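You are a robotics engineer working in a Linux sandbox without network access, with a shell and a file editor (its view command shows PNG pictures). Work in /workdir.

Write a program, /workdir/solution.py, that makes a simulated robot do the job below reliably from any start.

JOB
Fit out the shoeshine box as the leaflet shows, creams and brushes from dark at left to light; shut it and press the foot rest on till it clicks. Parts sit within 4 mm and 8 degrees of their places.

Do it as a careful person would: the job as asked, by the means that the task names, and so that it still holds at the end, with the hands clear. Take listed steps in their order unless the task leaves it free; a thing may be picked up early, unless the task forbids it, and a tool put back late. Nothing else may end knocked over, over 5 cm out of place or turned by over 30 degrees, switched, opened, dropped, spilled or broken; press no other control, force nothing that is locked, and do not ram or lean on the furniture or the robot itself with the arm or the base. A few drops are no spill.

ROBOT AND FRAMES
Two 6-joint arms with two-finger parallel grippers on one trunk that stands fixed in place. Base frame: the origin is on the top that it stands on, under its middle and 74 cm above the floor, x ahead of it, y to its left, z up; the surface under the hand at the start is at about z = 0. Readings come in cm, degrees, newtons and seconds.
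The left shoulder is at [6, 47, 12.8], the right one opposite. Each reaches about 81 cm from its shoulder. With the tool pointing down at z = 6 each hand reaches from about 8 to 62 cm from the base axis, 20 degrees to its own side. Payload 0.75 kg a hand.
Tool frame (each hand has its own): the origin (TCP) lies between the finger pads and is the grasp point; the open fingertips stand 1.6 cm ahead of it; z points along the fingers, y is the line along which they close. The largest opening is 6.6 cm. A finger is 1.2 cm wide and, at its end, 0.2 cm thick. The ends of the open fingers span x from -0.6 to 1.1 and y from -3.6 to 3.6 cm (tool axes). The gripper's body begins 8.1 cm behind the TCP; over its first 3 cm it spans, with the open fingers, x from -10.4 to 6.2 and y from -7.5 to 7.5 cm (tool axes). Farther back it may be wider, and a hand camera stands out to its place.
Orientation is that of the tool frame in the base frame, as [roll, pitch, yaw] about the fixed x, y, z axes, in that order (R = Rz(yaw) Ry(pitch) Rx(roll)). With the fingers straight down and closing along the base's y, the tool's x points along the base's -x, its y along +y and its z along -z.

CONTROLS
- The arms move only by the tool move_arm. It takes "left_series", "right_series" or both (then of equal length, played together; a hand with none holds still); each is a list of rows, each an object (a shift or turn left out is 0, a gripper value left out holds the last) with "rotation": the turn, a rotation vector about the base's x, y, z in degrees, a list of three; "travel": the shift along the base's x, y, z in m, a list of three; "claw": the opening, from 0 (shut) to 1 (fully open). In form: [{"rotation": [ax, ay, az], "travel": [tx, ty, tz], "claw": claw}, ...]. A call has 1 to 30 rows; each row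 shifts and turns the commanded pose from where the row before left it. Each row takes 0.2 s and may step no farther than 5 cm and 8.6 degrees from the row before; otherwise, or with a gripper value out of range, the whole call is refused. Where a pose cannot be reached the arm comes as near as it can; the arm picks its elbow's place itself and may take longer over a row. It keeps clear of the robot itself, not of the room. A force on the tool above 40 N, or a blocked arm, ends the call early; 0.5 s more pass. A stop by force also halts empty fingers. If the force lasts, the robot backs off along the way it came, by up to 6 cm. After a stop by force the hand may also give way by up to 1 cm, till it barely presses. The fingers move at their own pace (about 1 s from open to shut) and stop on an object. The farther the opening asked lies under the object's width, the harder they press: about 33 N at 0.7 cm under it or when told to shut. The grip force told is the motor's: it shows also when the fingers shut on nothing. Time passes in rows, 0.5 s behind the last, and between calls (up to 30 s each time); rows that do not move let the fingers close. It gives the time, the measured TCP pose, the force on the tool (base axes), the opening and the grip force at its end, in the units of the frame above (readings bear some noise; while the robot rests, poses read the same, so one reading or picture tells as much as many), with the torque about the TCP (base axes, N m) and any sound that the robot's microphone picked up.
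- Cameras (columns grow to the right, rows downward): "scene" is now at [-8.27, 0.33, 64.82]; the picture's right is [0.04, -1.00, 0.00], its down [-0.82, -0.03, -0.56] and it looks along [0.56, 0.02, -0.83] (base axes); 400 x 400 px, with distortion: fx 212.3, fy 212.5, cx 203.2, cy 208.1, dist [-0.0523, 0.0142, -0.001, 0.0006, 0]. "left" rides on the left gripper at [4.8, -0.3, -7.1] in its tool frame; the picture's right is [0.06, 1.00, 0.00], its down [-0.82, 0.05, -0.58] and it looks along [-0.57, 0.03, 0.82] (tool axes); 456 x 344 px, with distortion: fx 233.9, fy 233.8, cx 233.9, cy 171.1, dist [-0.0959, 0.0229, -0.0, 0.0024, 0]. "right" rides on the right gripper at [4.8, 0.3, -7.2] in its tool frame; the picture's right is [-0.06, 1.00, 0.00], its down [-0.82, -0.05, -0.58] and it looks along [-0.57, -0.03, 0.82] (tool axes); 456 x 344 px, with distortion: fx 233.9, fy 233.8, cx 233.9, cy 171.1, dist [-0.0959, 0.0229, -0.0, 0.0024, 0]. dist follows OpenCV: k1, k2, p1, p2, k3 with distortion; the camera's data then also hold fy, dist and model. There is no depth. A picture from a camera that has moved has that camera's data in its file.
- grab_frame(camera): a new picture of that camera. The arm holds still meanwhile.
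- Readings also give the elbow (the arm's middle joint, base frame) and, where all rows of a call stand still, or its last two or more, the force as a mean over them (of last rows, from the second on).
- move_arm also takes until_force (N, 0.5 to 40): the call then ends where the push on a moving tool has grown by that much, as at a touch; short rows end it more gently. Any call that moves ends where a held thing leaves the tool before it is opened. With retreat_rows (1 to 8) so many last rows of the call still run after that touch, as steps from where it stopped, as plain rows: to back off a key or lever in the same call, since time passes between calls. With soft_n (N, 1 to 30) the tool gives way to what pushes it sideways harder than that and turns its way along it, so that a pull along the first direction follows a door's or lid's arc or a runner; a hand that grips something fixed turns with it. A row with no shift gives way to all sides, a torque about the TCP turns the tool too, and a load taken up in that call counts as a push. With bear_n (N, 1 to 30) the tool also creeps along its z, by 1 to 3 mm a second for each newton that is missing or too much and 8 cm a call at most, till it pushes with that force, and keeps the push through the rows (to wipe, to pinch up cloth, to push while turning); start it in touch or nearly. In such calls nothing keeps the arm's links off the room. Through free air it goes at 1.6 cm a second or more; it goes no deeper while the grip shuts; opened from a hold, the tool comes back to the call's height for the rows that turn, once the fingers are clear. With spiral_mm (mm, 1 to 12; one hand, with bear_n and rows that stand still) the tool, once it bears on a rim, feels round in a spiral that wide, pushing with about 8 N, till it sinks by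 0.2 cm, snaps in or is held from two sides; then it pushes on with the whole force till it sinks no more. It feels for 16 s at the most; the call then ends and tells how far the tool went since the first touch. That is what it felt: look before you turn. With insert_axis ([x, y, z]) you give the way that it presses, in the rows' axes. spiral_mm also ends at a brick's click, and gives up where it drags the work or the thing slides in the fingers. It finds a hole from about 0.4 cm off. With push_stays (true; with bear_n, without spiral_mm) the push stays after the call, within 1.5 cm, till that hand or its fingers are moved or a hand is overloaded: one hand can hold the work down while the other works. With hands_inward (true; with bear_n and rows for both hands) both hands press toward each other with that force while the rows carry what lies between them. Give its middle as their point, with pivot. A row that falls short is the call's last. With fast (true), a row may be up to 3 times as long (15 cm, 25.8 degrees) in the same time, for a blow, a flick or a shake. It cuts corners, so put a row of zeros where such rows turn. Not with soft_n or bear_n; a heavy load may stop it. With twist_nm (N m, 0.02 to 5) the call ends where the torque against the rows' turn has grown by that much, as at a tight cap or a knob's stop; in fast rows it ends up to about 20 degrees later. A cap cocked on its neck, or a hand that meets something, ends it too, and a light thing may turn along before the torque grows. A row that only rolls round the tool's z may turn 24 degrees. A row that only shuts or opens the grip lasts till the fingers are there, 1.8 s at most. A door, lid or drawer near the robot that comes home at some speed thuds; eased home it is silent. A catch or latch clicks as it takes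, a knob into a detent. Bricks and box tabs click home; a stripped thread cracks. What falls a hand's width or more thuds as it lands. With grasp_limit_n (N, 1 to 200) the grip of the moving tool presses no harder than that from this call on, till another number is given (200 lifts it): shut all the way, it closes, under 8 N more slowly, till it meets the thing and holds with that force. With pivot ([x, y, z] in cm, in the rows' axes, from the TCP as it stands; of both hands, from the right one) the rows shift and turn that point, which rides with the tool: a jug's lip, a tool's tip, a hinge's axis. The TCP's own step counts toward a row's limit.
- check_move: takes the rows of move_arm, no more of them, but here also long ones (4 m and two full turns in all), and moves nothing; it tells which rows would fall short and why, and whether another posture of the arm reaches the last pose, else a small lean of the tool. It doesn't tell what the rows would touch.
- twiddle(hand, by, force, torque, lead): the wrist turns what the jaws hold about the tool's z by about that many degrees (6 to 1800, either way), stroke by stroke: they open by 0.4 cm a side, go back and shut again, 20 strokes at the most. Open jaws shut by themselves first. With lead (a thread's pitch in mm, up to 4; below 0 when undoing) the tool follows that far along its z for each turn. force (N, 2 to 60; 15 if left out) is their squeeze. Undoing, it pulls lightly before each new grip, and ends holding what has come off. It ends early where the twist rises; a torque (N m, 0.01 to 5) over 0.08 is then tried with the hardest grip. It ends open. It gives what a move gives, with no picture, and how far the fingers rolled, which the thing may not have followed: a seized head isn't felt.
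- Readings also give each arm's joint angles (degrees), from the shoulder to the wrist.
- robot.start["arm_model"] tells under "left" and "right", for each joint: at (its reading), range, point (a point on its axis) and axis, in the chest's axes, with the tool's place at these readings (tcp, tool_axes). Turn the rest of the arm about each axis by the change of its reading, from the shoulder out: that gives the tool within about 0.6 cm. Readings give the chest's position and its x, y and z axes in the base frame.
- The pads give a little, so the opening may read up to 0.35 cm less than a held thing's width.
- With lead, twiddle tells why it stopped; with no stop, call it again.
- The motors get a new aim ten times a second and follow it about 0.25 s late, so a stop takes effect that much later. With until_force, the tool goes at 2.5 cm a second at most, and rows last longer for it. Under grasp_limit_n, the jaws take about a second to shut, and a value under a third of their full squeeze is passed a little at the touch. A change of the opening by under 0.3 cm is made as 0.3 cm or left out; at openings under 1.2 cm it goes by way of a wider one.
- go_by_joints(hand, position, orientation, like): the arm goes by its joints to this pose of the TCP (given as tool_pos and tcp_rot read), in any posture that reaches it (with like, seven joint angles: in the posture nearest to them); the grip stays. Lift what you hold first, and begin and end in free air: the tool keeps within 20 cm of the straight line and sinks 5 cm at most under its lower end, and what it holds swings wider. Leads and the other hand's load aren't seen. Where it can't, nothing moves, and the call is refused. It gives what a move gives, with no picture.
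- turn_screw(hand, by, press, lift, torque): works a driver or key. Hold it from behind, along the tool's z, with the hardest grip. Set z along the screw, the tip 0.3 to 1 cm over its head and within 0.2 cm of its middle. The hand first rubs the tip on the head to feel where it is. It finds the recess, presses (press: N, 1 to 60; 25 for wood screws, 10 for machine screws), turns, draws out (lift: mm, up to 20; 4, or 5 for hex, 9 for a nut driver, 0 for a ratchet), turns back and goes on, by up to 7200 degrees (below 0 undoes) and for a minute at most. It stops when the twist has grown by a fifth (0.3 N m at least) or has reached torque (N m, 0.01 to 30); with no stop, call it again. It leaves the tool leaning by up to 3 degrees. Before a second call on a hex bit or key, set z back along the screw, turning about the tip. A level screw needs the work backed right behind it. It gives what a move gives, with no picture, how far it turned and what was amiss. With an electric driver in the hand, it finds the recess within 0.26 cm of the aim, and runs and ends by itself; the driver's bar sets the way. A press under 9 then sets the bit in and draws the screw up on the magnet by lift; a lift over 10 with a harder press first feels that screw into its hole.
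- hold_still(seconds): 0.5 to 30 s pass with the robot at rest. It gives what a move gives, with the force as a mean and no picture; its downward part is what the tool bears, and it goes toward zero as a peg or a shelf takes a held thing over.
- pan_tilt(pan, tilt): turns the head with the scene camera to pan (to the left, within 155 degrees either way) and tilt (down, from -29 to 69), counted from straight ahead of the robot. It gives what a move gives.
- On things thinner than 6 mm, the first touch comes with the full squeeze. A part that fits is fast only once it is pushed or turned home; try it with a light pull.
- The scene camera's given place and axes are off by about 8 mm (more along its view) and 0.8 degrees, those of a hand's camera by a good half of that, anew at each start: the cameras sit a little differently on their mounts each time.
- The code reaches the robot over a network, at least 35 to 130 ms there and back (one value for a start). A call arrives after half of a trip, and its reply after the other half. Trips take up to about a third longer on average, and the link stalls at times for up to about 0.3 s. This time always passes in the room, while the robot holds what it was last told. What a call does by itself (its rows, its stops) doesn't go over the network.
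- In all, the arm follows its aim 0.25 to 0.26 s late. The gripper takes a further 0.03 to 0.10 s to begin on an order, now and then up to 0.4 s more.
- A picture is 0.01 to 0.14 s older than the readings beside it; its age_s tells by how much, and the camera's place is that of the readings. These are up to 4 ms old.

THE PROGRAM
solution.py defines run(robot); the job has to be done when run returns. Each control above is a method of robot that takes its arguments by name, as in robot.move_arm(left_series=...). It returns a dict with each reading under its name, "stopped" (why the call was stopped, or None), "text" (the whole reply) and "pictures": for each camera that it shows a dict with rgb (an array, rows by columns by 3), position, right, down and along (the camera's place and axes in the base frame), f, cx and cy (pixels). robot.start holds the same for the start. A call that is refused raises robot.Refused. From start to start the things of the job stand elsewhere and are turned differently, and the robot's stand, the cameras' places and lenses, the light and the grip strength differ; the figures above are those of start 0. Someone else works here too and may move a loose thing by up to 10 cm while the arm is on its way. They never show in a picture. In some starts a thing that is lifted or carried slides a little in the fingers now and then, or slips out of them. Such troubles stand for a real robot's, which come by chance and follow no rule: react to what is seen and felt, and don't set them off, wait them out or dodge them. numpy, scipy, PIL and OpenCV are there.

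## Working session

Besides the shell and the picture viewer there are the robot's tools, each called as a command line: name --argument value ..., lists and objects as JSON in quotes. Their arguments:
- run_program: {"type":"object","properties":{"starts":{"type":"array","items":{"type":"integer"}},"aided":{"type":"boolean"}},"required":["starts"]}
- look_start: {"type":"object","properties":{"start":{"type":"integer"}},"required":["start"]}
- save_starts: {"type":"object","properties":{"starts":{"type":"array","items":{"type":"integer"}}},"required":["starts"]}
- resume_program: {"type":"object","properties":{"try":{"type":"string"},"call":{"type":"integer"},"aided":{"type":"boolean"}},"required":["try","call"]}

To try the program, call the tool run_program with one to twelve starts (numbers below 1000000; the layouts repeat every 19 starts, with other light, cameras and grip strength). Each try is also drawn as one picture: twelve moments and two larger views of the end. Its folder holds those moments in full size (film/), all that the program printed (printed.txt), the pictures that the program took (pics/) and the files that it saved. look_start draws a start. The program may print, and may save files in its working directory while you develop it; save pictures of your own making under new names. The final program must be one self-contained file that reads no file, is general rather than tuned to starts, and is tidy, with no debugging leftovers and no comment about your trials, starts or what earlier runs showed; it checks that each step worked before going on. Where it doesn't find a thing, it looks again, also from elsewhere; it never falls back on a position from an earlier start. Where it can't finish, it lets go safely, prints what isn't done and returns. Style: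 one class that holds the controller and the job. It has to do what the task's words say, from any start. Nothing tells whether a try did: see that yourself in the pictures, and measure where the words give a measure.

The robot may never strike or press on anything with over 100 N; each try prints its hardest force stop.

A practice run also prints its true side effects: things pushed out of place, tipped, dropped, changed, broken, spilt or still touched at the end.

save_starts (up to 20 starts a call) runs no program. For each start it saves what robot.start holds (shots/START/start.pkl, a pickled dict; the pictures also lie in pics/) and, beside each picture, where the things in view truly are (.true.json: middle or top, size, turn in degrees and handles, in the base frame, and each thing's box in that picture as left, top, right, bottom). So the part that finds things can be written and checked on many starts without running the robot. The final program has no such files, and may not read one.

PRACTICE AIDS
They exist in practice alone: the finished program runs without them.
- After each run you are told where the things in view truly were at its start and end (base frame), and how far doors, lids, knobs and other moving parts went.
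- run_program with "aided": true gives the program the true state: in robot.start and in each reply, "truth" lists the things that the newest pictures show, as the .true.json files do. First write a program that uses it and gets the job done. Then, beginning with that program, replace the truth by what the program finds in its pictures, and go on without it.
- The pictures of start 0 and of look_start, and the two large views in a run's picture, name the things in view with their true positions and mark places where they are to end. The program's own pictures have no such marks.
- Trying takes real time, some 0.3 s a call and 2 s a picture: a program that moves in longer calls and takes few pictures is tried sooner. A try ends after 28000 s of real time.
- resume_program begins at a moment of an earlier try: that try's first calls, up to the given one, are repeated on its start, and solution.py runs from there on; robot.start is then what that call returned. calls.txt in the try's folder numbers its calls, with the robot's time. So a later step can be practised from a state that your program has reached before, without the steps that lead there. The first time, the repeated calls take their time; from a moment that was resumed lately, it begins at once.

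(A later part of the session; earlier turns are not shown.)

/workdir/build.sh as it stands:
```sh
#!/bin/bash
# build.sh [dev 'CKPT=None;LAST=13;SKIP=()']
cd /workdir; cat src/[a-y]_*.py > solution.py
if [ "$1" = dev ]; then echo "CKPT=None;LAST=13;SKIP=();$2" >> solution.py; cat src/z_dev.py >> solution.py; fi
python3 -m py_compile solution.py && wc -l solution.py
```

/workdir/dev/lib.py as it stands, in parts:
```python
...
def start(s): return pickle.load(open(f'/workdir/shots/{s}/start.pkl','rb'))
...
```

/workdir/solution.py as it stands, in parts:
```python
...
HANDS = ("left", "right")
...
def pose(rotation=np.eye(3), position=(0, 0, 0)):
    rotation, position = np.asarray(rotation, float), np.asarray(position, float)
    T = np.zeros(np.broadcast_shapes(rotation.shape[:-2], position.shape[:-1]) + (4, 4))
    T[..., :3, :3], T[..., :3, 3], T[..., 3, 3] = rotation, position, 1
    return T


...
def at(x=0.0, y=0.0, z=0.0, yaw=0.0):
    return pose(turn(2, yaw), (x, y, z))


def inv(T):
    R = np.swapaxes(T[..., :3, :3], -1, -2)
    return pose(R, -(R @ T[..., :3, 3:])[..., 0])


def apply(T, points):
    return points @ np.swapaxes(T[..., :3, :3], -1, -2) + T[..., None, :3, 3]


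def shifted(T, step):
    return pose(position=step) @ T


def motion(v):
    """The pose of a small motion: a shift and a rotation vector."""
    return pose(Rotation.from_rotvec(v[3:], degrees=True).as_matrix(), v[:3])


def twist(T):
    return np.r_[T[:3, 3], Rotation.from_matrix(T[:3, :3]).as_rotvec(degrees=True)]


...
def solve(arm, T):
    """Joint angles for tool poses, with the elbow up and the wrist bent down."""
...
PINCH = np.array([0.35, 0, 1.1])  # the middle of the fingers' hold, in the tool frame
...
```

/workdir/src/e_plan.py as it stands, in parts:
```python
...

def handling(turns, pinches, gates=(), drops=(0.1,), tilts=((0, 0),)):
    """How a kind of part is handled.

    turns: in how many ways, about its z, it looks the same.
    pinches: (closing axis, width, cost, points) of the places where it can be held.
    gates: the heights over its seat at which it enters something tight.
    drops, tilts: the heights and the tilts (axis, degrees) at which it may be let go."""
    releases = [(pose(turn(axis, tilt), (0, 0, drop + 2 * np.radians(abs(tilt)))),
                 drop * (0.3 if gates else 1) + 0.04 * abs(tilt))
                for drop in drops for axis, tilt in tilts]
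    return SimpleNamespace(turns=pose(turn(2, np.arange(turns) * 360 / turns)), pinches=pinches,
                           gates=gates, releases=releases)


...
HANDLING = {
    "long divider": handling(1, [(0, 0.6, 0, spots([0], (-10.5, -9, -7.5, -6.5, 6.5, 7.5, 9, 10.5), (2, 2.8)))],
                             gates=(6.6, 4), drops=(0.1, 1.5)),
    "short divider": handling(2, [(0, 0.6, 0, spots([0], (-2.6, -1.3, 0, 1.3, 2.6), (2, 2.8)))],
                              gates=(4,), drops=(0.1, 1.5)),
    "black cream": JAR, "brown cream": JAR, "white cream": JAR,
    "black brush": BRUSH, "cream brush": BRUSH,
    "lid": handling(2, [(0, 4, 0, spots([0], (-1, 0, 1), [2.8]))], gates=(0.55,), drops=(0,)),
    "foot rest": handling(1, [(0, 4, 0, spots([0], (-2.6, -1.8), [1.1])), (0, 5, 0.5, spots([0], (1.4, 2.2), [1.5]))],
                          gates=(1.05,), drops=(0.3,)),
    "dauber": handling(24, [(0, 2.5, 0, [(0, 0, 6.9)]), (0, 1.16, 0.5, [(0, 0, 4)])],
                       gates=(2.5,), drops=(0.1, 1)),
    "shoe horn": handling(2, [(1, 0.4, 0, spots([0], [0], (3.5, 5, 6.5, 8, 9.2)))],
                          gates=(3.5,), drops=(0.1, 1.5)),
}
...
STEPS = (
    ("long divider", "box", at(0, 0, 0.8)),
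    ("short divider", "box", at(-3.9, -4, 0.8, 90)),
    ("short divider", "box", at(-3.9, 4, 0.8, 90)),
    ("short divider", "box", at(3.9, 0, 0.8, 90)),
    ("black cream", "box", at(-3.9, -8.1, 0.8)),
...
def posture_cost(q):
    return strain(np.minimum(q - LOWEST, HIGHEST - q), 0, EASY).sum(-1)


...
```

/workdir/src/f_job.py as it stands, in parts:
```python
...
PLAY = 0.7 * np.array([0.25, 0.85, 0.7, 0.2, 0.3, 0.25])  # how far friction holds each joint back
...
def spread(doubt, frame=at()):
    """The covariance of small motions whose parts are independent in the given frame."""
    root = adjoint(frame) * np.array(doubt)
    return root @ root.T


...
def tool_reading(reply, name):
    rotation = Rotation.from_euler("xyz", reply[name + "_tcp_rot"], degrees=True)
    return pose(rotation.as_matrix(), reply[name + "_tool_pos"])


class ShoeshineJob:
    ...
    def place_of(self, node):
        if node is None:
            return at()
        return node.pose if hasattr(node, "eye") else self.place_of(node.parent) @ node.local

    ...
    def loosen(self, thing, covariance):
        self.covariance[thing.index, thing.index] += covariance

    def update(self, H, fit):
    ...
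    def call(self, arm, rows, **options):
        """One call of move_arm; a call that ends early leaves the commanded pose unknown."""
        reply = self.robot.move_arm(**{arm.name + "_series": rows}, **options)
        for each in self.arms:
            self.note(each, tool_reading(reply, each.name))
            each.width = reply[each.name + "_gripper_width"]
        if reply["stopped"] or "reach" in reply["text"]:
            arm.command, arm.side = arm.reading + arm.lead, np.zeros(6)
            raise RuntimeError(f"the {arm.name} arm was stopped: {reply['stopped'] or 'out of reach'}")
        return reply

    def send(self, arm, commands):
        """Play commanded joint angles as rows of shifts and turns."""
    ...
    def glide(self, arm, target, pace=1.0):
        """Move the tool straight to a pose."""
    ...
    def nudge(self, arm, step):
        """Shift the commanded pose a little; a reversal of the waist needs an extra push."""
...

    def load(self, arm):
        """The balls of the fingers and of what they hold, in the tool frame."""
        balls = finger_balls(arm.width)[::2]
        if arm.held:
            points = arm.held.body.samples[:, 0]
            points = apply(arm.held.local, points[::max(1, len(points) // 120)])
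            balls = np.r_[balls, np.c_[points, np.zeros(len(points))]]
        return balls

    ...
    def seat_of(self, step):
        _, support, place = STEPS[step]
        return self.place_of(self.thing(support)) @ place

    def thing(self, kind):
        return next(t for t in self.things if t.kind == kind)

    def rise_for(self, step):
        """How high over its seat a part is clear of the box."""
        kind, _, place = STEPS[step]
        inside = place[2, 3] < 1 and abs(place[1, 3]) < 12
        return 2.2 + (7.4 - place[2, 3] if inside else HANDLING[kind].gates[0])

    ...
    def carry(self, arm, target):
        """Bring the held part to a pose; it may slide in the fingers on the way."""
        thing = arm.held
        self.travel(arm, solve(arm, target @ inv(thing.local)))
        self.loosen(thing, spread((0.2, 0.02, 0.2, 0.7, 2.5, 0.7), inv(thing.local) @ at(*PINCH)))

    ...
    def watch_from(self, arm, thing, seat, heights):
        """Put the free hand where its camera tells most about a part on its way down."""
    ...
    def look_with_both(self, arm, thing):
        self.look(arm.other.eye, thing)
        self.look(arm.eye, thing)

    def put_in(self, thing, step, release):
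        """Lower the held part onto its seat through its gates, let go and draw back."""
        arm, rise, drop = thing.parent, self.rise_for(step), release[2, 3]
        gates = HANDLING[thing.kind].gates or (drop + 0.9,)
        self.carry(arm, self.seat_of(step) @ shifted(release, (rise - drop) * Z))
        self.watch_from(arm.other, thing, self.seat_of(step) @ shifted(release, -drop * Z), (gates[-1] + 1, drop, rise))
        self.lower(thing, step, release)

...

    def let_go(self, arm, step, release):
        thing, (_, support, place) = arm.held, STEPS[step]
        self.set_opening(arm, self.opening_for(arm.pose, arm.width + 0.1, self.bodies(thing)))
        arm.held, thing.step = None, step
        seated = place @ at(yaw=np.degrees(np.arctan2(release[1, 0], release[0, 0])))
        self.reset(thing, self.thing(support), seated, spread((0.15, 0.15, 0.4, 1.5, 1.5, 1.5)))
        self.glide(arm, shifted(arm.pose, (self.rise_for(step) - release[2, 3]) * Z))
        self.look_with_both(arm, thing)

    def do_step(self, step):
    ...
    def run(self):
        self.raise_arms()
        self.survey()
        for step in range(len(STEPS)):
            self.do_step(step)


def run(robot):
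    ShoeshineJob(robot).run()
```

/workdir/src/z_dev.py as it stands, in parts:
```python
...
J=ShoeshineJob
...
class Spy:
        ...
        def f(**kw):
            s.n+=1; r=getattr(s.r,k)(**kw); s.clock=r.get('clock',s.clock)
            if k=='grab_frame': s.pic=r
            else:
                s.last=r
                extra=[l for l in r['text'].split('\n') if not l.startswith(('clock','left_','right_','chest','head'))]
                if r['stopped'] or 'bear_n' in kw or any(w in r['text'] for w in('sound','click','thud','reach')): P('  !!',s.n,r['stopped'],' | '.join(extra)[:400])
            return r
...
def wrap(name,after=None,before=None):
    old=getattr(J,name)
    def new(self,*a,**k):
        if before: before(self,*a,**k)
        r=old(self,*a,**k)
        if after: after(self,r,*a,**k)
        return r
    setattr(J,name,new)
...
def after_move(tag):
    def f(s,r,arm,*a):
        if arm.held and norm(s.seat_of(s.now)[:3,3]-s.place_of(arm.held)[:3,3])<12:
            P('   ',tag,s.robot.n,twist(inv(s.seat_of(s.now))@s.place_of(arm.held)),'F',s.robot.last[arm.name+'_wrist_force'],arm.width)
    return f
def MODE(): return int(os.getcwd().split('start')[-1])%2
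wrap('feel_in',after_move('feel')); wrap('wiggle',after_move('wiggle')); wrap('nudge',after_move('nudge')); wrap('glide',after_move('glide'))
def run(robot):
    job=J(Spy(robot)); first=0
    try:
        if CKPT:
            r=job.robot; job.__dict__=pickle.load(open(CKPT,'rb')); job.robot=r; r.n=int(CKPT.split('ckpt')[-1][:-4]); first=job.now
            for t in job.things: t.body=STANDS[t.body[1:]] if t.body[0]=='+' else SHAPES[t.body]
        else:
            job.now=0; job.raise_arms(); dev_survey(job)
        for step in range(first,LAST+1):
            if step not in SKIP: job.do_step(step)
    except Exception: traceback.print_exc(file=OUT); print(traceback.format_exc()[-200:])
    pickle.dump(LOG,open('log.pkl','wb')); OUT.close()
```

```bash
cd /workdir
python3 - <<'E'
s=open('src/f_job.py').read()
a=s.index("    def put_in(self, thing, step, release):"); b=s.index("    def let_go(self")
s=s[:a]+'''    def jostle(self, thing):
        """A held part has touched its seat: it may have turned in the fingers and shoved the box."""
        self.loosen(thing, spread((0.05, 0.02, 0.05, 0.5, 2, 0.5), inv(thing.local) @ at(*PINCH)))
        self.loosen(self.thing("box"), spread((0.08, 0.08, 0, 0, 0, 0.3)))

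    def height_of(self, thing, step):
        """How high over its seat the higher end of a part is."""
        ends = thing.body.half * np.array([(1, 1, 0), (-1, 1, 0), (1, -1, 0), (-1, -1, 0)])
        return apply(inv(self.seat_of(step)) @ self.place_of(thing), ends)[:, 2].max()

    def aim(self, thing, step, release, height):
        """The tool pose that holds a part at a height over its seat."""
        return self.seat_of(step) @ shifted(release, (height - release[2, 3]) * Z) @ inv(thing.local)

    def put_in(self, thing, step, release):
        """Lower the held part onto its seat, let go and draw back."""
        arm, rules, rise, drop = thing.parent, HANDLING[thing.kind], self.rise_for(step), release[2, 3]
        seat = self.seat_of(step) @ shifted(release, -drop * Z)
        entry = min((release @ at(yaw=side * rules.askew) for side in (-1, 1)),
                    key=lambda T: posture_cost(solve(arm, self.aim(thing, step, T, rise))))
        self.carry(arm, self.aim(thing, step, entry, rise) @ thing.local)
        self.watch_from(arm.other, thing, seat, (max(rules.gate, drop) + 1, drop, rise))
        self.look_with_both(arm, thing)
        if rules.askew:
            self.glide(arm, self.aim(thing, step, entry, rise - 1))
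            self.glide(arm, self.aim(thing, step, entry, rules.gate + 1.3))
        self.lower(thing, step, release)

    def feel_in(self, thing, step, release):
        """Shake a part down into its groove or hole with a light push; tells whether it went in."""
        arm, gate = thing.parent, HANDLING[thing.kind].gate
        self.glide(arm, self.aim(thing, step, release, gate + 1.4))
        self.shake(arm, self.aim(thing, step, release, gate + 1.2))
        self.look_with_both(arm, thing)
        push = 0.0
        for _ in range(6):
            height = (inv(self.seat_of(step)) @ self.place_of(thing))[2, 3]
            sink = min(height - gate + 0.9, 0.9) - push if height < gate + 0.9 else height - gate - 0.5
            before = arm.pose[2, 3]
            self.shake(arm, self.aim(thing, step, release, height - sink), tilting=height > gate + 0.5)
            push = max(push + sink - (before - arm.pose[2, 3]), 0) if height < gate + 0.9 else 0
            if self.height_of(thing, step) < gate + 0.35:
                self.jostle(thing)
                self.look_with_both(arm, thing)
                if self.height_of(thing, step) < max(gate - 0.8, 0.25):
                    return True
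        return False

    def lower(self, thing, step, release):
        arm, rules, drop = thing.parent, HANDLING[thing.kind], release[2, 3]
        if rules.gate:
            if not any(self.feel_in(thing, step, release) for _ in range(4)):
                raise RuntimeError(f"the {thing.kind} does not go in")
        else:
            self.glide(arm, self.aim(thing, step, release, drop + 4))
            self.look_with_both(arm, thing)
            self.glide(arm, self.aim(thing, step, release, drop + 1.3))
            self.look_with_both(arm, thing)
        for _ in range(4):
            error = (self.aim(thing, step, release, drop) - arm.pose)[:3, 3]
            if error[2] < -0.2:
                self.nudge(arm, error * ((0.3, 0.3, 0.9) if rules.gate else (0.7, 0.7, 0.9)))
        if thing.kind == "foot rest":
            self.call(arm, [{}] * 10, bear_n=26, insert_axis=[0, 0, -1])
            self.look_with_both(arm, thing)
        self.let_go(arm, step, release)

'''+s[b:]
s=s.replace('''    def load(self, arm):''','''    def shake(self, arm, target, tilting=True):
        """Move a little toward a pose in a fading circle, which frees the joints from their friction."""
        change = twist(target @ inv(arm.pose))[3:] * (tilting, tilting, 1)
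        pinch = apply(arm.pose, arm.held.local[:3, 3])[0]
        goal = shifted(motion(np.r_[0, 0, 0, change]) @ shifted(arm.pose, -pinch), apply(target, arm.held.local[:3, 3])[0])
        step = solve(arm, goal) - arm.angles - arm.side * PLAY
        rates = (solve(arm, shifted(arm.pose, 0.1 * np.array([X, Y]))) - arm.angles).T @ (10, 10j)
        time = np.arange(1, 17)[:, None] / 16
        swing = (0.25 * (1 - time) * rates + (1.6 - 0.6 * time) * PLAY * rates / np.abs(rates)) * (time < 1)
        self.send(arm, arm.command + step * np.minimum(2.5 * time, 1) + (swing * np.exp(6.4j * np.pi * time)).real)
        arm.side = np.zeros(6)

    def load(self, arm):''')
s=s.replace('''        if reply["stopped"] or "reach" in reply["text"]:
            arm.command, arm.side = arm.reading + arm.lead, np.zeros(6)
            raise''','''        if options or reply["stopped"] or "reach" in reply["text"]:
            arm.command, arm.side = arm.reading + arm.lead * ("the measured one" not in reply["text"]), np.zeros(6)
        if not options and (reply["stopped"] or "reach" in reply["text"]):
            raise''')
s=s.replace("else HANDLING[kind].gates[0])","else HANDLING[kind].gate)")
s=s.replace('''        for step in range(len(STEPS)):''','''        for step in range(len(STEPS)):''')
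open('src/f_job.py','w').write(s)
p=open('src/e_plan.py').read()
p=p.replace("def handling(turns, pinches, gates=(), drops=(0.1,), tilts=((0, 0),)):","def handling(turns, pinches, gate=0.0, askew=0.0, drops=(0.1,), tilts=((0, 0),)):")
p=p.replace("    gates: the heights over its seat at which it enters something tight.\n","    gate: the height over its seat at which it enters a groove or hole.\n    askew: how far it is turned to pass the box's rim.\n")
p=p.replace("(0.3 if gates else 1)","(0.3 if gate else 1)").replace("gates=gates, releases","gate=gate, askew=askew, releases")
p=p.replace("gates=(6.6, 4)","gate=4.1, askew=15").replace("gates=(4,)","gate=4.1").replace("gates=(0.55,)","gate=0.55").replace("gates=(1.05,)","gate=1.05").replace("gates=(2.5,)","gate=2.5").replace("gates=(3.5,)","gate=3.5")
open('src/e_plan.py','w').write(p)
d=open('src/z_dev.py').read()
d=d.replace("def MODE(): return int(os.getcwd().split('start')[-1])%2\nwrap('feel_in',after_move('feel')); wrap('wiggle',after_move('wiggle'));","wrap('feel_in',lambda s,r,*a: P('  felt',r)); wrap('shake',after_move('shake'));")
d=d.replace("def f(s,r,arm,*a):","def f(s,r,arm,*a,**k):")
d=d.replace('''            if step not in SKIP: job.do_step(step)
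''','''            if step in SKIP: continue
            if job.now_hook(step): continue
            job.do_step(step)
''')
d=d.replace("def run(robot):","J.now_hook=lambda s,st: False\ndef run(robot):")
open('src/z_dev.py','w').write(d)
E
grep -n "gates" src/*.py; ./build.sh dev 'LAST=13'; cd dev; cat > dry.py <<'E'
import sys,pickle,json,os,types,numpy as np
os.makedirs('/tmp/dry',exist_ok=True); os.chdir('/tmp/dry')
exec(compile(open('/workdir/solution.py').read(),'/workdir/solution.py','exec'))
class Fake:
    Refused=ValueError
    def __init__(s,n):
        s.start=pickle.load(open(f'/workdir/shots/{n}/start.pkl','rb')); s.start['truth']=json.load(open(f'/workdir/shots/{n}/pics/000_scene.true.json'))['things']
        s.T={h:tool_reading(s.start,h) for h in HANDS}; s.w={h:6.61 for h in HANDS}; s.t=0
    def move_arm(s,**k):
        for h in HANDS:
            for r in k.get(h+'_series',[]):
                s.t+=.2; s.T[h]=pose(motion(np.r_[0,0,0,r.get('rotation',[0,0,0])])[:3,:3]@s.T[h][:3,:3],s.T[h][:3,3]+100*np.array(r.get('travel',[0,0,0])))
                if 'claw' in r: s.w[h]=r['claw']*6.61 or WID[0]
        s.t+=.5; o=dict(stopped=None,text='',clock=round(s.t))
        for h in HANDS: o.update({h+'_tcp_rot':Rotation.from_matrix(s.T[h][:3,:3]).as_euler('xyz',degrees=True),h+'_tool_pos':s.T[h][:3,3],h+'_gripper_width':s.w[h],h+'_wrist_force':[0,0,0]})
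        return o
WID=[0]; PLAY=PLAY*0+1e-6
wrap('take_hold',before=lambda s,arm,th,g,w,t: WID.__setitem__(0,w))
J.look=lambda s,*a: None; J.check_mount=lambda s,*a: None
OUT=sys.stdout
def P(*a):
    if not a[0].startswith(('  ','mount',' holds')): print(*a)
LAST=13
class NoClose:
    def __getattr__(s,k): return (lambda: None) if k=='close' else getattr(sys.stdout,k)
OUT=NoClose()
for n in sys.argv[1:]: print('START',n); run(Fake(int(n)))
E
time python3 dry.py 1 | cut -c1-170
```

```text
1458 solution.py
START 1
STEP 0 long divider call 10 clock 25 cpu 1
 plan right 5.08 p[ 62.9 -10.8   4.6] z[ 0.08  0.86 -0.5 ] cam[-0.  -0.5 -0.9] [ 19.  63.  41.  63.  63. -90.]
 way 0.86 p[-0.  -9.8  3.7] z[ 0.    0.87 -0.5 ] cam[-0.  -0.5 -0.9] -> p[0.  6.5 3.2] z[ 0.   -0.34 -0.94] cam[ 0.   0.9 -0.3] at [48.  9. 15.  4. -9.  7.]
 put left [0.  0.  0.1 0.  0.  0. ] p[47.  6.  5.] z[-0.   -0.34 -0.94] cam[ 0.   0.9 -0.3] [-40.  41.  63. -17.  63.  56.]
STEP 1 short divider call 39 clock 85 cpu 2
 plan left 7.95 p[39.  21.   4.1] z[ 0.34 -0.   -0.94] cam[-0.9  0.  -0.3] [-45.  13. 113.  22.  41. -60.]
 way 5.80 p[-0.   0.   3.2] z[ 0.   -0.34 -0.94] cam[-0.   0.9 -0.3] -> p[ 0.  -3.7  1.6] z[0. 1. 0.] cam[0. 0. 1.] at [ 42.  -7.  15. -12. -18.  -9.]
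 way 3.11 p[-0.  -3.7  1.6] z[0. 1. 0.] cam[ 0. -0.  1.] -> p[0.  3.7 2.2] z[ 0.   -0.98  0.17] cam[ 0.  -0.2 -1. ] at [ 42.  -8.  16.   7. -24. -12.]
 way 0.36 p[0.  3.7 2.2] z[ 0.   -0.98  0.17] cam[ 0.  -0.2 -1. ] -> p[0.  0.2 3.1] z[ 0.    0.17 -0.98] cam[-0.  -1.  -0.2] at [ 49. -10.  15.   4.  -9.   7.]
 put right [  0.    0.    0.1   0.    0.  180. ] p[43.3 -4.5  4.9] z[ 0.17 -0.   -0.98] cam[-1.   0.  -0.2] [52. 43. 58. -8. 72. 54.]
STEP 2 short divider call 84 clock 191 cpu 5
 plan left 0.11 p[39.  26.   4.9] z[ 0.34 -0.   -0.94] cam[-0.9  0.  -0.3] [-39.   7. 120.  20.  39. -53.]
 put left [0.  0.  0.1 0.  0.  0. ] p[43.1  3.5  5.8] z[ 0.34 -0.   -0.94] cam[-0.9  0.  -0.3] [-55.  40.  64.  18.  65. -61.]
STEP 3 short divider call 103 clock 237 cpu 6
 plan left 5.00 p[41.2 31.   3.7] z[-0.5   0.   -0.87] cam[-0.9  0.   0.5] [-20.  33.  85. -10.  91. -17.]
 way 1.50 p[-0.  -2.2  2.8] z[ 0.    0.5  -0.87] cam[-0.   0.9  0.5] -> p[0.  1.7 3.9] z[ 0.   -0.64 -0.77] cam[ 0.   0.8 -0.6] at [ 41.  -1.  15.   9.  15. 169.]
 put right [0.  0.  1.5 0.  0.  0. ] p[49.2 -0.5  7.1] z[ 0.64 -0.   -0.77] cam[-0.8  0.  -0.6] [ 57.  48.  54. -39.  60.  71.]
STEP 4 black cream call 130 clock 303 cpu 7
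 plan left 8.68 p[49.  30.5  4.5] z[ 0.   -0.34 -0.94] cam[ 0.   0.9 -0.3] [-13.  24.  94. -23.  59.  89.]
 way 6.69 p[-0.   0.   3.6] z[-0.   -0.34 -0.94] cam[ 0.   0.9 -0.3] -> p[ 0.3 -0.2  1.3] z[-0.  0.  1.] cam[-0.9  0.5 -0. ] at [  48.    5.   18.  -28. -111. -121.]
 way 4.11 p[ 0.3 -0.2  1.3] z[ 0. -0.  1.] cam[-0.9  0.5  0. ] -> p[0.6 1.  2.2] z[-0.49 -0.85 -0.17] cam[-0.1 -0.2  1. ] at [ 48. -10.  18. -15. 105.  92.]
 way 1.22 p[0.6 1.  2.2] z[-0.49 -0.85 -0.17] cam[-0.1 -0.2  1. ] -> p[-0.3  0.2  5.4] z[ 0. -0. -1.] cam[ 0.9 -0.5  0. ] at [41. -8. 14. 10. -7. 33.]
 put right [   0.     0.     0.5   -0.    -0.  -105. ] p[43.3 -8.4  7.6] z[ 0.  0. -1.] cam[-0.7 -0.7 -0. ] [46. 41. 57.  0. 82.  1.]
STEP 5 brown cream call 176 clock 426 cpu 14
 plan left 0.72 p[49.1 38.9  6.3] z[-0.17 -0.62 -0.77] cam[ 0.2  0.7 -0.6] [  5.  30.  88. -38.  80. 123.]
 put left [  0.    0.    0.1   0.    0.  -15. ] p[43.3 -0.1  7.2] z[-0.32 -0.56 -0.77] cam[ 0.4  0.7 -0.6] [-39.  51.  48. -41.  77.  89.]
STEP 6 white cream call 190 clock 458 cpu 16
 plan left 0.92 p[49.  22.2  6.3] z[ 0. -0. -1.] cam[ 0.  1. -0.] [-30.  32.  75.  -0.  73.  60.]
 put left [  0.    0.    0.5   0.    0.  135. ] p[43.3  7.8  7.6] z[ 0.  0. -1.] cam[-0.7 -0.7 -0. ] [-46.  42.  56.   0.  83. -91.]
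STEP 7 black brush call 204 clock 489 cpu 17
 plan left 4.73 p[63.2 39.8  4. ] z[ 0.   -0.77 -0.64] cam[ 0.  -0.6  0.8] [  8.  58.  45. -49.  88. -75.]
 way 1.83 p[-0.   2.3  3.1] z[-0.   -0.77 -0.64] cam[ 0.  -0.6  0.8] -> p[ 0.  -2.9  3.7] z[ 0.    0.17 -0.98] cam[0.  1.  0.2] at [48. -8. 15.  4. -9.  7.]
 put right [ 0.    0.    0.71  0.   -6.    0.  ] p[50.5 -9.6  6.1] z[ 0.1   0.17 -0.98] cam[-0.   1.   0.2] [ 39.  43.  57.   4.  69. 127.]
STEP 8 cream brush call 228 clock 539 cpu 19
 plan left 1.37 p[56.  39.2  4.6] z[ 0.   -0.17 -0.98] cam[ 0.  -1.   0.2] [ -5.  34.  75. -11.  70. -91.]
 put left [ 0.    0.    0.71  0.   -6.    0.  ] p[50.5  7.4  6.1] z[ 0.1  -0.17 -0.98] cam[-0.  -1.   0.2] [ -40.   47.   50.   -4.   73. -129.]
STEP 9 lid call 244 clock 574 cpu 20
 plan right 0.00 p[ 49.6 -29.8   4.5] z[ 0.5  -0.   -0.87] cam[ 0.9 -0.   0.5] [  27.   16.  111.  -29.   28. -130.]
 put right [  0.   0.   0.   0.   0. 180.] p[47.  -1.4 11.3] z[ 0.    0.5  -0.87] cam[0.  0.9 0.5] [ 41.  42.  53.  24.  66. 125.]
STEP 10 foot rest call 263 clock 627 cpu 21
 plan left 6.94 p[63.3 26.1  3.3] z[ 0.   -0.87 -0.5 ] cam[ 0.   0.5 -0.9] [ -4.  60.  48. -62.  78. 104.]
 way 3.98 p[0.  3.  2.4] z[ 0.   -0.87 -0.5 ] cam[ 0.   0.5 -0.9] -> p[-0.  -3.5  0.3] z[0.   0.5  0.87] cam[ 0.   0.9 -0.5] at [ 48.  -1.  22. -35.  -5.   1.]
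 way 1.17 p[ 0.  -3.5  0.3] z[0.   0.5  0.87] cam[ 0.   0.9 -0.5] -> p[-0.   1.   2.6] z[ 0.    0.64 -0.77] cam[ 0.  -0.8 -0.6] at [ 41.   7.  16. -70.  -9.  19.]
 put left [0.  0.  0.3 0.  0.  0. ] p[47.  -1.5 15.1] z[-0.   -0.64 -0.77] cam[-0.   0.8 -0.6] [-41.  41.  50. -33.  64.  57.]
STEP 11 dauber call 301 clock 724 cpu 22
 plan left 0.22 p[56.5 21.6  8.8] z[ 0.   -0.77 -0.64] cam[ 0.   0.6 -0.8] [-11.  39.  72. -54.  68. 100.]
 put left [0.  0.  0.1 0.  0.  0. ] p[43.8 15.   9.4] z[ 0.   -0.77 -0.64] cam[ 0.   0.6 -0.8] [-24.  21. 102. -62.  52. 105.]
STEP 12 dauber call 318 clock 766 cpu 23
 plan left 0.22 p[56.5 28.   8.3] z[ 0.   -0.98 -0.17] cam[ 0.   0.2 -1. ] [  1.  47.  78. -81.  85. 125.]
 put left [0.  0.  0.1 0.  0.  0. ] p[50.2 15.4  8.9] z[ 0.   -0.98 -0.17] cam[ 0.   0.2 -1. ] [-15.  39.  93. -93.  72. 131.]
STEP 13 shoe horn call 334 clock 808 cpu 24
 plan left 3.90 p[39.9 39.   5.2] z[-0.5   0.   -0.87] cam[-0.9  0.   0.5] [-10.  26.  94.  -5.  90.  -9.]
 way 1.34 p[0.9 0.  4.3] z[-0.5  -0.   -0.87] cam[-0.9 -0.   0.5] -> p[-0.9  0.   9.9] z[ 0.94  0.   -0.34] cam[-0.3  0.  -0.9] at [ 44.   7.  16. -16. -16.  84.]
 put right [0.  0.  0.1 0.  0.  0. ] p[ 46.1 -15.4  11.4] z[ 0.94  0.   -0.34] cam[-0.3 -0.  -0.9] [ 56.  21. 112. -98.  52. 130.]
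real	0m20.266s
user	0m23.858s
sys	0m0.875s
```

run_program --starts '[0,1,2,3,4,5]' --aided true

```text
start 0: the program ran to its end; ended at 960 s after 555 calls; force stops 0; side effects: none; picture: runs/014_start0/film.png
truly, at the start (base frame, cm): long divider middle [63.0, -1.0, 2.9], turned 90.0 degrees; short divider middle [39.0, 21.0, 2.9], turned 90.0 degrees; short divider middle [39.0, 26.0, 2.9], turned 90.0 degrees; short divider middle [39.0, 31.0, 2.9], turned 90.0 degrees; black shoe cream middle [49.0, 30.5, 3.5], turned 90.0 degrees; brown shoe cream middle [49.0, 38.5, 3.5], turned 90.0 degrees; white shoe cream middle [49.0, 22.5, 3.5], turned 90.0 degrees; black shine brush middle [63.2, 37.5, 2.6], turned 90.0 degrees; cream shine brush middle [56.0, 37.5, 2.6], turned 90.0 degrees; round dauber middle [56.5, 21.0, 5.5], turned 90.0 degrees; round dauber middle [56.5, 27.0, 5.5], turned 90.0 degrees; shoe horn middle [39.0, 39.0, 6.2], turned 90.0 degrees; shoeshine lid middle [50.5, -29.8, 3.7], turned 180.0 degrees; foot rest middle [63.3, 23.1, 2.3], turned 90.0 degrees; shoeshine box leaflet middle [19.7, 5.7, 13.3], turned 84.0 degrees; shoeshine box middle [47.0, -0.2, 4.6], turned 90.0 degrees
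truly, at the end (base frame, cm): round dauber middle [56.5, 21.0, 5.5], turned 90.0 degrees; round dauber middle [56.5, 27.0, 5.5], turned 90.0 degrees; shoe horn middle [39.0, 39.0, 6.2], turned 90.0 degrees; shoeshine lid middle [47.0, -0.5, 10.4], turned -90.0 degrees; foot rest middle [47.1, -0.7, 13.6], turned -90.0 degrees; shoeshine box middle [47.0, -0.2, 4.6], turned 90.0 degrees; blue work board middle [50.5, 4.0, 1.6], turned 90.0 degrees; shoeshine box leaflet middle [19.7, 5.8, 13.3], turned 84.0 degrees
^^^^^^^^^
  File "solution.py", line 1015, in call
    raise RuntimeError(f"the {arm.name} arm was stopped: {reply['stopped'] or 'out of reach'}")
RuntimeError: the left arm was stopped: out of reach

start 1: the program ran to its end; ended at 1080 s after 668 calls; force stops 0; side effects: shine rest is still touched; picture: runs/014_start1/film.png
truly, at the start (base frame, cm): long divider middle [63.0, -1.0, 2.9], turned 90.0 degrees; short divider middle [39.0, 21.0, 2.9], turned 90.0 degrees; short divider middle [39.0, 26.0, 2.9], turned 90.0 degrees; short divider middle [39.0, 31.0, 2.9], turned 90.0 degrees; black shoe cream middle [49.0, 30.5, 3.5], turned 90.0 degrees; brown shoe cream middle [49.0, 38.5, 3.5], turned 90.0 degrees; white shoe cream middle [49.0, 22.5, 3.5], turned 90.0 degrees; black shine brush middle [63.2, 37.5, 2.6], turned 90.0 degrees; cream shine brush middle [56.0, 37.5, 2.6], turned 90.0 degrees; round dauber middle [56.5, 21.0, 5.5], turned 90.0 degrees; round dauber middle [56.5, 27.0, 5.5], turned 90.0 degrees; shoe horn middle [39.0, 39.0, 6.2], turned 90.0 degrees; shoeshine lid middle [50.5, -29.8, 3.7], turned 180.0 degrees; foot rest middle [63.3, 23.1, 2.3], turned 90.0 degrees; shoeshine box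 middle [47.0, -0.2, 4.6], turned 90.0 degrees; shoeshine box leaflet middle [19.6, 9.7, 13.3], turned 87.0 degrees
truly, at the end (base frame, cm): round dauber middle [56.5, 21.0, 5.5], turned 90.0 degrees; round dauber middle [56.5, 27.0, 5.5], turned 90.0 degrees; shoe horn middle [39.0, 39.1, 6.2], turned 90.0 degrees; shoeshine lid middle [46.4, 0.4, 10.4], turned -91.0 degrees; foot rest middle [46.3, 0.5, 14.0], turned -91.0 degrees; shoeshine box middle [46.5, 0.7, 4.6], turned 89.0 degrees; blue work board middle [50.5, 4.0, 1.6], turned 90.0 degrees; shoeshine box leaflet middle [19.6, 9.7, 13.3], turned 87.0 degrees
 in new
    r=old(self,*a,**k)
  File "solution.py", line 1053, in glide
    raise RuntimeError(f"the {arm.name} arm cannot move straight there")
RuntimeError: the left arm cannot move straight there

start 2: the program ran to its end; ended at 103 s after 63 calls; force stops 0; side effects: none; picture: runs/014_start2/film.png
truly, at the start (base frame, cm): long divider middle [63.0, -1.0, 2.9], turned 90.0 degrees; short divider middle [39.0, 21.0, 2.9], turned 90.0 degrees; short divider middle [39.0, 26.0, 2.9], turned 90.0 degrees; short divider middle [39.0, 31.0, 2.9], turned 90.0 degrees; black shoe cream middle [49.0, 30.5, 3.5], turned 90.0 degrees; brown shoe cream middle [49.0, 38.5, 3.5], turned 90.0 degrees; white shoe cream middle [49.0, 22.5, 3.5], turned 90.0 degrees; black shine brush middle [63.2, 37.5, 2.6], turned 90.0 degrees; cream shine brush middle [56.0, 37.5, 2.6], turned 90.0 degrees; round dauber middle [56.5, 21.0, 5.5], turned 90.0 degrees; round dauber middle [56.5, 27.0, 5.5], turned 90.0 degrees; shoe horn middle [39.0, 39.0, 6.2], turned 90.0 degrees; shoeshine lid middle [50.5, -29.8, 3.7], turned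 180.0 degrees; foot rest middle [63.3, 23.1, 2.3], turned 90.0 degrees; shoeshine box leaflet middle [20.1, -6.0, 13.3], turned 96.0 degrees; shoeshine box middle [47.0, -0.2, 4.6], turned 90.0 degrees
truly, at the end (base frame, cm): long divider middle [47.0, -0.5, 5.8], turned 90.0 degrees; short divider middle [39.0, 21.0, 2.9], turned 90.0 degrees; short divider middle [39.0, 26.0, 2.9], turned 90.0 degrees; short divider middle [39.0, 31.0, 2.9], turned 90.0 degrees; black shoe cream middle [49.0, 30.5, 3.5], turned 90.0 degrees; brown shoe cream middle [49.0, 38.5, 3.5], turned 90.0 degrees; white shoe cream middle [49.0, 22.5, 3.5], turned 90.0 degrees; black shine brush middle [63.2, 37.5, 2.6], turned 90.0 degrees; cream shine brush middle [56.0, 37.5, 2.6], turned 90.0 degrees; round dauber middle [56.5, 21.0, 5.5], turned 90.0 degrees; round dauber middle [56.5, 27.0, 5.5], turned 90.0 degrees; shoe horn middle [39.0, 39.0, 6.2], turned 90.0 degrees; shoeshine lid middle [50.5, -29.8, 3.7], turned 180.0 degrees; foot rest middle [63.3, 23.1, 2.3], turned 90.0 degrees; shoeshine box middle [47.0, -0.2, 4.6], turned 90.0 degrees; blue work board middle [50.5, 4.0, 1.6], turned 90.0 degrees
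^^^^^^^^^
  File "solution.py", line 1015, in call
    raise RuntimeError(f"the {arm.name} arm was stopped: {reply['stopped'] or 'out of reach'}")
RuntimeError: the left arm was stopped: out of reach

start 3: the program ran to its end; ended at 504 s after 307 calls; force stops 0; side effects: shine short2 is still touched; picture: runs/014_start3/film.png
truly, at the start (base frame, cm): long divider middle [63.0, -1.0, 2.9], turned 90.0 degrees; short divider middle [39.0, 21.0, 2.9], turned 90.0 degrees; short divider middle [39.0, 26.0, 2.9], turned 90.0 degrees; short divider middle [39.0, 31.0, 2.9], turned 90.0 degrees; black shoe cream middle [49.0, 30.5, 3.5], turned 90.0 degrees; brown shoe cream middle [49.0, 38.5, 3.5], turned 90.0 degrees; white shoe cream middle [49.0, 22.5, 3.5], turned 90.0 degrees; black shine brush middle [63.2, 37.5, 2.6], turned 90.0 degrees; cream shine brush middle [56.0, 37.5, 2.6], turned 90.0 degrees; round dauber middle [56.5, 21.0, 5.5], turned 90.0 degrees; round dauber middle [56.5, 27.0, 5.5], turned 90.0 degrees; shoe horn middle [39.0, 39.0, 6.2], turned 90.0 degrees; shoeshine lid middle [50.5, -29.8, 3.7], turned 180.0 degrees; foot rest middle [63.3, 23.2, 2.3], turned 90.0 degrees; shoeshine box middle [47.0, -0.2, 4.6], turned 90.0 degrees; shoeshine box leaflet middle [19.4, 11.5, 13.3], turned 94.0 degrees
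truly, at the end (base frame, cm): long divider middle [46.2, -0.3, 3.7], turned 90.0 degrees; short divider middle [42.4, -4.2, 3.7], turned -90.0 degrees; short divider middle [42.3, 3.7, 3.7], turned 90.0 degrees; short divider middle [49.6, 0.2, 11.8], turned -87.0 degrees; black shoe cream middle [49.0, 30.5, 3.5], turned 90.0 degrees; brown shoe cream middle [49.0, 38.5, 3.5], turned 90.0 degrees; white shoe cream middle [49.0, 22.5, 3.5], turned 90.0 degrees; black shine brush middle [63.2, 37.5, 2.6], turned 90.0 degrees; cream shine brush middle [56.0, 37.5, 2.6], turned 90.0 degrees; round dauber middle [56.5, 21.0, 5.5], turned 90.0 degrees; round dauber middle [56.5, 27.0, 5.5], turned 90.0 degrees; shoe horn middle [39.0, 39.0, 6.2], turned 90.0 degrees; shoeshine lid middle [50.5, -29.8, 3.7], turned 180.0 degrees; foot rest middle [63.3, 23.2, 2.3], turned 90.0 degrees; shoeshine box middle [46.1, 0.1, 4.6], turned 90.0 degrees; blue work board middle [50.5, 4.0, 1.6], turned 90.0 degrees
in new
    r=old(self,*a,**k)
  File "solution.py", line 1053, in glide
    raise RuntimeError(f"the {arm.name} arm cannot move straight there")
RuntimeError: the right arm cannot move straight there

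start 4: the program ran to its end; ended at 382 s after 246 calls; force stops 0; side effects: shine short0 is still touched; picture: runs/014_start4/film.png
truly, at the start (base frame, cm): long divider middle [63.0, -1.0, 2.9], turned 90.0 degrees; short divider middle [39.0, 21.0, 2.9], turned 90.0 degrees; short divider middle [39.0, 26.0, 2.9], turned 90.0 degrees; short divider middle [39.0, 31.0, 2.9], turned 90.0 degrees; black shoe cream middle [49.0, 30.5, 3.5], turned 90.0 degrees; brown shoe cream middle [49.0, 38.5, 3.5], turned 90.0 degrees; white shoe cream middle [49.0, 22.5, 3.5], turned 90.0 degrees; black shine brush middle [63.2, 37.5, 2.6], turned 90.0 degrees; cream shine brush middle [56.0, 37.5, 2.6], turned 90.0 degrees; round dauber middle [56.5, 21.0, 5.5], turned 90.0 degrees; round dauber middle [56.5, 27.0, 5.5], turned 90.0 degrees; shoe horn middle [39.0, 39.0, 6.2], turned 90.0 degrees; shoeshine lid middle [50.5, -29.8, 3.7], turned 180.0 degrees; foot rest middle [63.3, 23.1, 2.3], turned 90.0 degrees; shoeshine box middle [47.0, -0.2, 4.6], turned 90.0 degrees; shoeshine box leaflet middle [18.6, 9.5, 13.3], turned 91.0 degrees
truly, at the end (base frame, cm): long divider middle [47.0, -0.5, 3.7], turned 90.0 degrees; short divider middle [43.4, -4.6, 7.7], turned -90.0 degrees; short divider middle [39.0, 26.0, 2.9], turned 90.0 degrees; short divider middle [39.0, 31.0, 2.9], turned 90.0 degrees; black shoe cream middle [49.0, 30.5, 3.5], turned 90.0 degrees; brown shoe cream middle [49.0, 38.5, 3.5], turned 90.0 degrees; white shoe cream middle [49.0, 22.5, 3.5], turned 90.0 degrees; black shine brush middle [63.2, 37.5, 2.6], turned 90.0 degrees; cream shine brush middle [56.0, 37.5, 2.6], turned 90.0 degrees; round dauber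 middle [56.5, 21.0, 5.5], turned 90.0 degrees; round dauber middle [56.5, 27.0, 5.5], turned 90.0 degrees; shoe horn middle [39.0, 39.0, 6.2], turned 90.0 degrees; shoeshine lid middle [50.5, -29.8, 3.7], turned 180.0 degrees; foot rest middle [63.3, 23.1, 2.3], turned 90.0 degrees; shoeshine box middle [46.9, -0.2, 4.6], turned 90.0 degrees; blue work board middle [50.5, 4.0, 1.6], turned 90.0 degrees
step, release)
    ~~~~~~~~~~^^^^^^^^^^^^^^^^^^^^^^
  File "solution.py", line 1318, in lower
    raise RuntimeError(f"the {thing.kind} does not go in")
RuntimeError: the short divider does not go in

start 5: the program ran to its end; ended at 200 s after 136 calls; force stops 0; side effects: shine long is still touched; picture: runs/014_start5/film.png
truly, at the start (base frame, cm): long divider middle [63.0, -1.0, 2.9], turned 90.0 degrees; short divider middle [39.0, 21.0, 2.9], turned 90.0 degrees; short divider middle [39.0, 26.0, 2.9], turned 90.0 degrees; short divider middle [39.0, 31.0, 2.9], turned 90.0 degrees; black shoe cream middle [49.0, 30.5, 3.5], turned 90.0 degrees; brown shoe cream middle [49.0, 38.5, 3.5], turned 90.0 degrees; white shoe cream middle [49.0, 22.5, 3.5], turned 90.0 degrees; black shine brush middle [63.2, 37.5, 2.6], turned 90.0 degrees; cream shine brush middle [56.0, 37.5, 2.6], turned 90.0 degrees; round dauber middle [56.5, 21.0, 5.5], turned 90.0 degrees; round dauber middle [56.5, 27.0, 5.5], turned 90.0 degrees; shoe horn middle [39.0, 39.0, 6.2], turned 90.0 degrees; shoeshine lid middle [50.5, -29.8, 3.7], turned 180.0 degrees; foot rest middle [63.3, 23.1, 2.3], turned 90.0 degrees; shoeshine box leaflet middle [20.6, 4.3, 13.3], turned 86.0 degrees; shoeshine box middle [47.0, -0.2, 4.6], turned 90.0 degrees
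truly, at the end (base frame, cm): long divider middle [46.8, -0.4, 6.9], turned 91.0 degrees; short divider middle [39.0, 21.0, 2.9], turned 90.0 degrees; short divider middle [39.0, 26.0, 2.9], turned 90.0 degrees; short divider middle [39.0, 31.0, 2.9], turned 90.0 degrees; black shoe cream middle [49.0, 30.5, 3.5], turned 90.0 degrees; brown shoe cream middle [49.0, 38.5, 3.5], turned 90.0 degrees; white shoe cream middle [49.0, 22.5, 3.5], turned 90.0 degrees; black shine brush middle [63.2, 37.5, 2.6], turned 90.0 degrees; cream shine brush middle [56.0, 37.5, 2.6], turned 90.0 degrees; round dauber middle [56.5, 21.0, 5.5], turned 90.0 degrees; round dauber middle [56.5, 27.0, 5.5], turned 90.0 degrees; shoe horn middle [39.0, 39.0, 6.2], turned 90.0 degrees; shoeshine lid middle [50.5, -29.8, 3.7], turned 180.0 degrees; foot rest middle [63.3, 23.1, 2.3], turned 90.0 degrees; shoeshine box middle [46.8, 0.0, 4.6], turned 91.0 degrees; blue work board middle [50.5, 4.0, 1.6], turned 90.0 degrees
 step, release)
    ~~~~~~~~~~^^^^^^^^^^^^^^^^^^^^^^
  File "solution.py", line 1318, in lower
    raise RuntimeError(f"the {thing.kind} does not go in")
RuntimeError: the long divider does not go in
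```

```bash
cd /workdir; cat > dev/sh.py <<'E'
import sys,re
# sh.py RUN START STEP [looks]
L=open(f'/workdir/runs/{sys.argv[1]}_start{sys.argv[2]}/dev.txt').read().split('STEP ')
for st in sys.argv[3].split(','):
  for b in [b for b in L if b.split(' ')[0]==st]:
    on=len(sys.argv)>5
    for l in b.split('\n'):
        on|=l.startswith(' put')
        if not on or l.startswith(('  File','    ~','    r=','    self','Traceback','    job','    ^')): continue
        if l.startswith('  look'):
            if len(sys.argv)<5: continue
            l=re.sub(r'box q(\S+) n\S+ u\S+ \| [a-z ]+? q',r'b\1 q',l)
        l=re.sub(r'\s+',' ',l).replace('[ ','[').replace(' ]',']').replace('0.','.').replace(', ',' ')
        print(l[:int(110 if '!!' not in l else 420)])
E
python3 dev/sh.py 014 5 0; python3 dev/sh.py 014 4 1; python3 dev/sh.py 014 2 0 | tail -8
```

```text
 put left [. . .1 . . .] p[47. 6.1 4.9] z[. -.3 -.96] cam[. 1. -.3] [-41. 43. 6. -14. 66. 55.]
 glide 49 [-.14 -.09 7.12 .48 .03 14.84] F [4.4 -6.0 -.7] .47
 glide 50 [-.14 .08 5.4 -.04 .05 15.14] F [2.0 -1.7 1.0] .47
 glide 51 [-.04 .02 5.91 -.26 .25 .02] F [-3.6 3.5 -1.0] .47
 shake 52 [.15 .08 5. .35 -.11 -.14] F [-2.3 .5 -2.4] .47
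 shake 55 [-.16 .07 4.38 .18 .35 .11] F [-2.5 1.9 -2.0] .47
 shake 58 [.19 -.11 4.16 -.46 -.18 .16] F [2.5 -2.0 2.3] .47
 shake 61 [-.06 -.06 3.65 -.86 -.01 -.24] F [1.7 -.6 -1.6] .47
 shake 64 [-.06 -. 3.61 -.96 -.18 .12] F [1.3 -1.1 -1.0] .47
 shake 67 [-.06 -.06 3.3 -.82 -.2 .12] F [3.6 -2.5 .2] .47
 shake 70 [-.08 -.02 3.37 -.68 -.32 -.11] F [1.9 .0 -2.0] .47
 felt False
 glide 73 [-.06 .05 5.33 .26 -.19 -.27] F [.3 -.3 -.7] .47
 shake 74 [.02 .07 5.31 .25 .19 .1] F [.7 -.4 -.9] .47
 shake 77 [-.08 -.01 4.5 -.04 .08 .31] F [-1.8 .9 -1.7] .47
 shake 78 [.08 -.09 3.95 -.24 -.22 -.09] F [3.4 -2.0 3.9] .47
 shake 81 [.05 -.02 3.42 -.23 -.38 .1] F [.8 -.6 -1.3] .47
 shake 84 [-.04 -.09 3.29 -1.03 -.5 .12] F [2.8 -1.6 -.9] .47
 shake 87 [-.12 .02 3.41 -1.34 -.55 -.21] F [1.1 -.1 -1.6] .47
 shake 90 [-.04 -.07 3.28 -1.19 -.68 -.13] F [1.8 -1.1 -.4] .47
 felt False
 glide 93 [.13 .09 5.76 .08 -.05 .5] F [-4.2 4.1 -1.0] .47
 shake 94 [.01 -.07 5.14 -.13 .13 -.05] F [.8 -.7 -.1] .47
 shake 97 [-.27 .08 4.14 .51 .33 -.29] F [-1.6 1.5 -2.2] .47
 shake 100 [.12 -.11 4.1 -.35 -.27 .03] F [-.4 1.7 .9] .47
 shake 103 [-.05 -.02 3.44 -.02 -.01 .07] F [-1.7 2.4 -2.0] .47
 shake 106 [.05 -.06 3.59 -.45 -.23 -.05] F [1.5 -.8 -.2] .47
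 shake 109 [-.06 -.03 3.41 -1.44 -.17 .18] F [-2.2 2.1 -2.0] .47
 shake 112 [-.12 -.09 3.32 -1.62 -.07 -.04] F [-.5 1.6 -3.1] .47
 felt False
 glide 115 [.09 .02 5.54 -.29 .01 -.15] F [-4.7 3.6 -1.2] .47
 shake 116 [-.06 -.03 5.09 .12 .13 .03] F [-3.4 3.6 -1.6] .47
 shake 119 [-.19 -.02 4.28 .32 .22 -.] F [-2.2 1.3 -.6] .47
 shake 122 [.06 -.1 3.96 -.7 -.1 -.05] F [-1.6 1.2 .1] .47
 shake 125 [-.02 -.09 3.2 -.75 -.22 .1] F [2.6 -2.8 -.2] .47
 shake 128 [.01 -.1 3.44 -1.43 -.39 -.07] F [2.6 -2.5 .0] .47
 shake 131 [-.14 .04 3.16 -1.34 -.28 -.01] F [-1.0 .8 -3.2] .47
 shake 134 [.02 -.08 3.38 -1.46 -.5 .18] F [.9 -.2 -.6] .47
 felt False
 return self.put_in(thing step release[0])
 ~~~~~~~~~~~^^^^^^^^^^^^^^^^^^^^^^^^^
 raise RuntimeError(f"the {thing.kind} does not go in")
RuntimeError: the long divider does not go in

 put right [. . .1 . . 18.] p[43.1 -4.7 4.9] z[.18 -.02 -.98] cam[-1. -. -.2] [52. 43. 58. -9. 73. 54.]
 glide 163 [.25 -.04 5.93 1.38 -.67 -179.97] F [1.0 .9 7.3] .48
 shake 164 [.14 -.1 5.51 -.61 .7 179.93] F [1.8 2.6 3.1] .48
 shake 167 [-. -.07 4.74 -.64 .38 179.8] F [2.1 2.6 3.5] .49
 shake 168 [-.04 .03 3.93 .29 .09 18.] F [2.7 3.6 7.4] .48
 shake 171 [-. .05 3.91 .19 -.54 -18.] F [-.9 -1.4 8.1] .48
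 shake 174 [-.02 .05 3.9 -.26 -.68 -179.96] F [-1.5 -2.3 8.4] .48
 shake 177 [-.01 .07 3.89 -.26 -.68 -179.89] F [-.7 -1.4 1.5] .48
 shake 180 [.02 .09 3.87 -.28 -.36 -179.79] F [-3.4 -3.3 8.7] .48
 felt False
 glide 183 [-.26 .33 4.7 -1.54 .88 -179.85] F [-2.2 -1.5 -2.5] .48
 shake 184 [-.06 -.07 5.27 .29 -.29 179.67] F [-3.1 -3.0 -.8] .48
 shake 187 [.02 .06 4.31 -.12 .18 -179.68] F [-.8 -.5 -2.3] .48
 shake 190 [.01 -.07 3.52 -.02 .13 179.94] F [-.1 -1.2 -1.6] .48
 shake 193 [-.02 -.07 3.41 -.04 .45 179.84] F [-.8 -.3 -1.5] .48
 shake 196 [.01 -.08 3.42 -.02 .46 179.85] F [-.8 -2.1 -1.2] .48
 shake 199 [-.11 -.1 3.48 -.13 -.46 -179.86] F [-.2 -.5 -.7] .48
 shake 202 [-.07 -.09 3.52 -.02 .63 179.63] F [-1.8 -4.0 -1.1] .48
 felt False
 glide 205 [-.08 -.04 5.3 .62 -. 179.81] F [-1.6 -.9 -3.4] .48
 shake 206 [.12 -.16 5.05 .29 .2 -179.86] F [3.5 5.0 .8] .48
 shake 209 [-.21 .22 4.47 .46 -.62 179.78] F [-1.5 -2.2 -1.2] .48
 shake 210 [.11 .06 3.97 -.29 .16 -179.89] F [-2.7 -3.8 -1.0] .48
 shake 213 [.18 .07 3.87 .17 -.3 -179.71] F [-2.6 -3.0 .7] .48
 shake 216 [.17 .1 3.87 .62 .02 -179.85] F [-4.1 -3.7 .7] .48
 shake 219 [-.05 -.07 3.44 -. -.17 179.89] F [.5 2.7 .9] .48
 shake 222 [-.11 -.04 3.45 -.01 .17 -179.99] F [-.9 -1.9 -2.9] .48
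 felt False
 glide 225 [. -.09 5.41 .18 -.33 179.9] F [-1.8 -2.5 -2.3] .48
 shake 226 [.03 -.01 5.12 .13 .19 -179.95] F [-.2 -.3 -1.0] .48
 shake 229 [-.16 .1 4.41 .32 -.45 179.8] F [-2.1 -2.8 -.9] .48
 shake 232 [.14 .08 3.98 .13 -.13 -179.73] F [-4.3 -5.2 -1.2] .48
 shake 235 [.19 .05 3.84 .44 -.6 -179.85] F [-2.6 -1.9 .9] .48
 shake 238 [.11 .1 3.87 .75 -.57 -179.61] F [-3.4 -3.3 1.1] .48
 shake 241 [.14 .11 3.86 -.73 .44 179.87] F [-.5 2.4 5.8] .48
 shake 244 [-.09 -.08 3.85 -.72 .42 179.97] F [-.3 .2 .6] .48
 felt False
 return self.put_in(thing step release[0])
 ~~~~~~~~~~~^^^^^^^^^^^^^^^^^^^^^^^^^
 raise RuntimeError(f"the {thing.kind} does not go in")
RuntimeError: the short divider does not go in

 nudge 61 [.19 -.53 1.44 -2.24 -1.02 -.02] F [-11.6 1.5 24.6] .49
 nudge 62 [.14 -.73 1.06 -2.83 -1.38 -.19] F [-8.7 8.5 25.8] .49
 !! 63 None left hand out of reach approached as far as the arm can: row 1 (row 1: the arm can't take that pose from this posture; short by .0 cm and 3.0 degrees) | left joints allow a turn about the tool's z of: [11.0 -23.0]
 return self.put_in(thing step release[0])
 ~~~~~~~~~~~^^^^^^^^^^^^^^^^^^^^^^^^^
 raise RuntimeError(f"the {arm.name} arm was stopped: {reply['stopped'] or 'out of reach'}")
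RuntimeError: the left arm was stopped: out of reach
```

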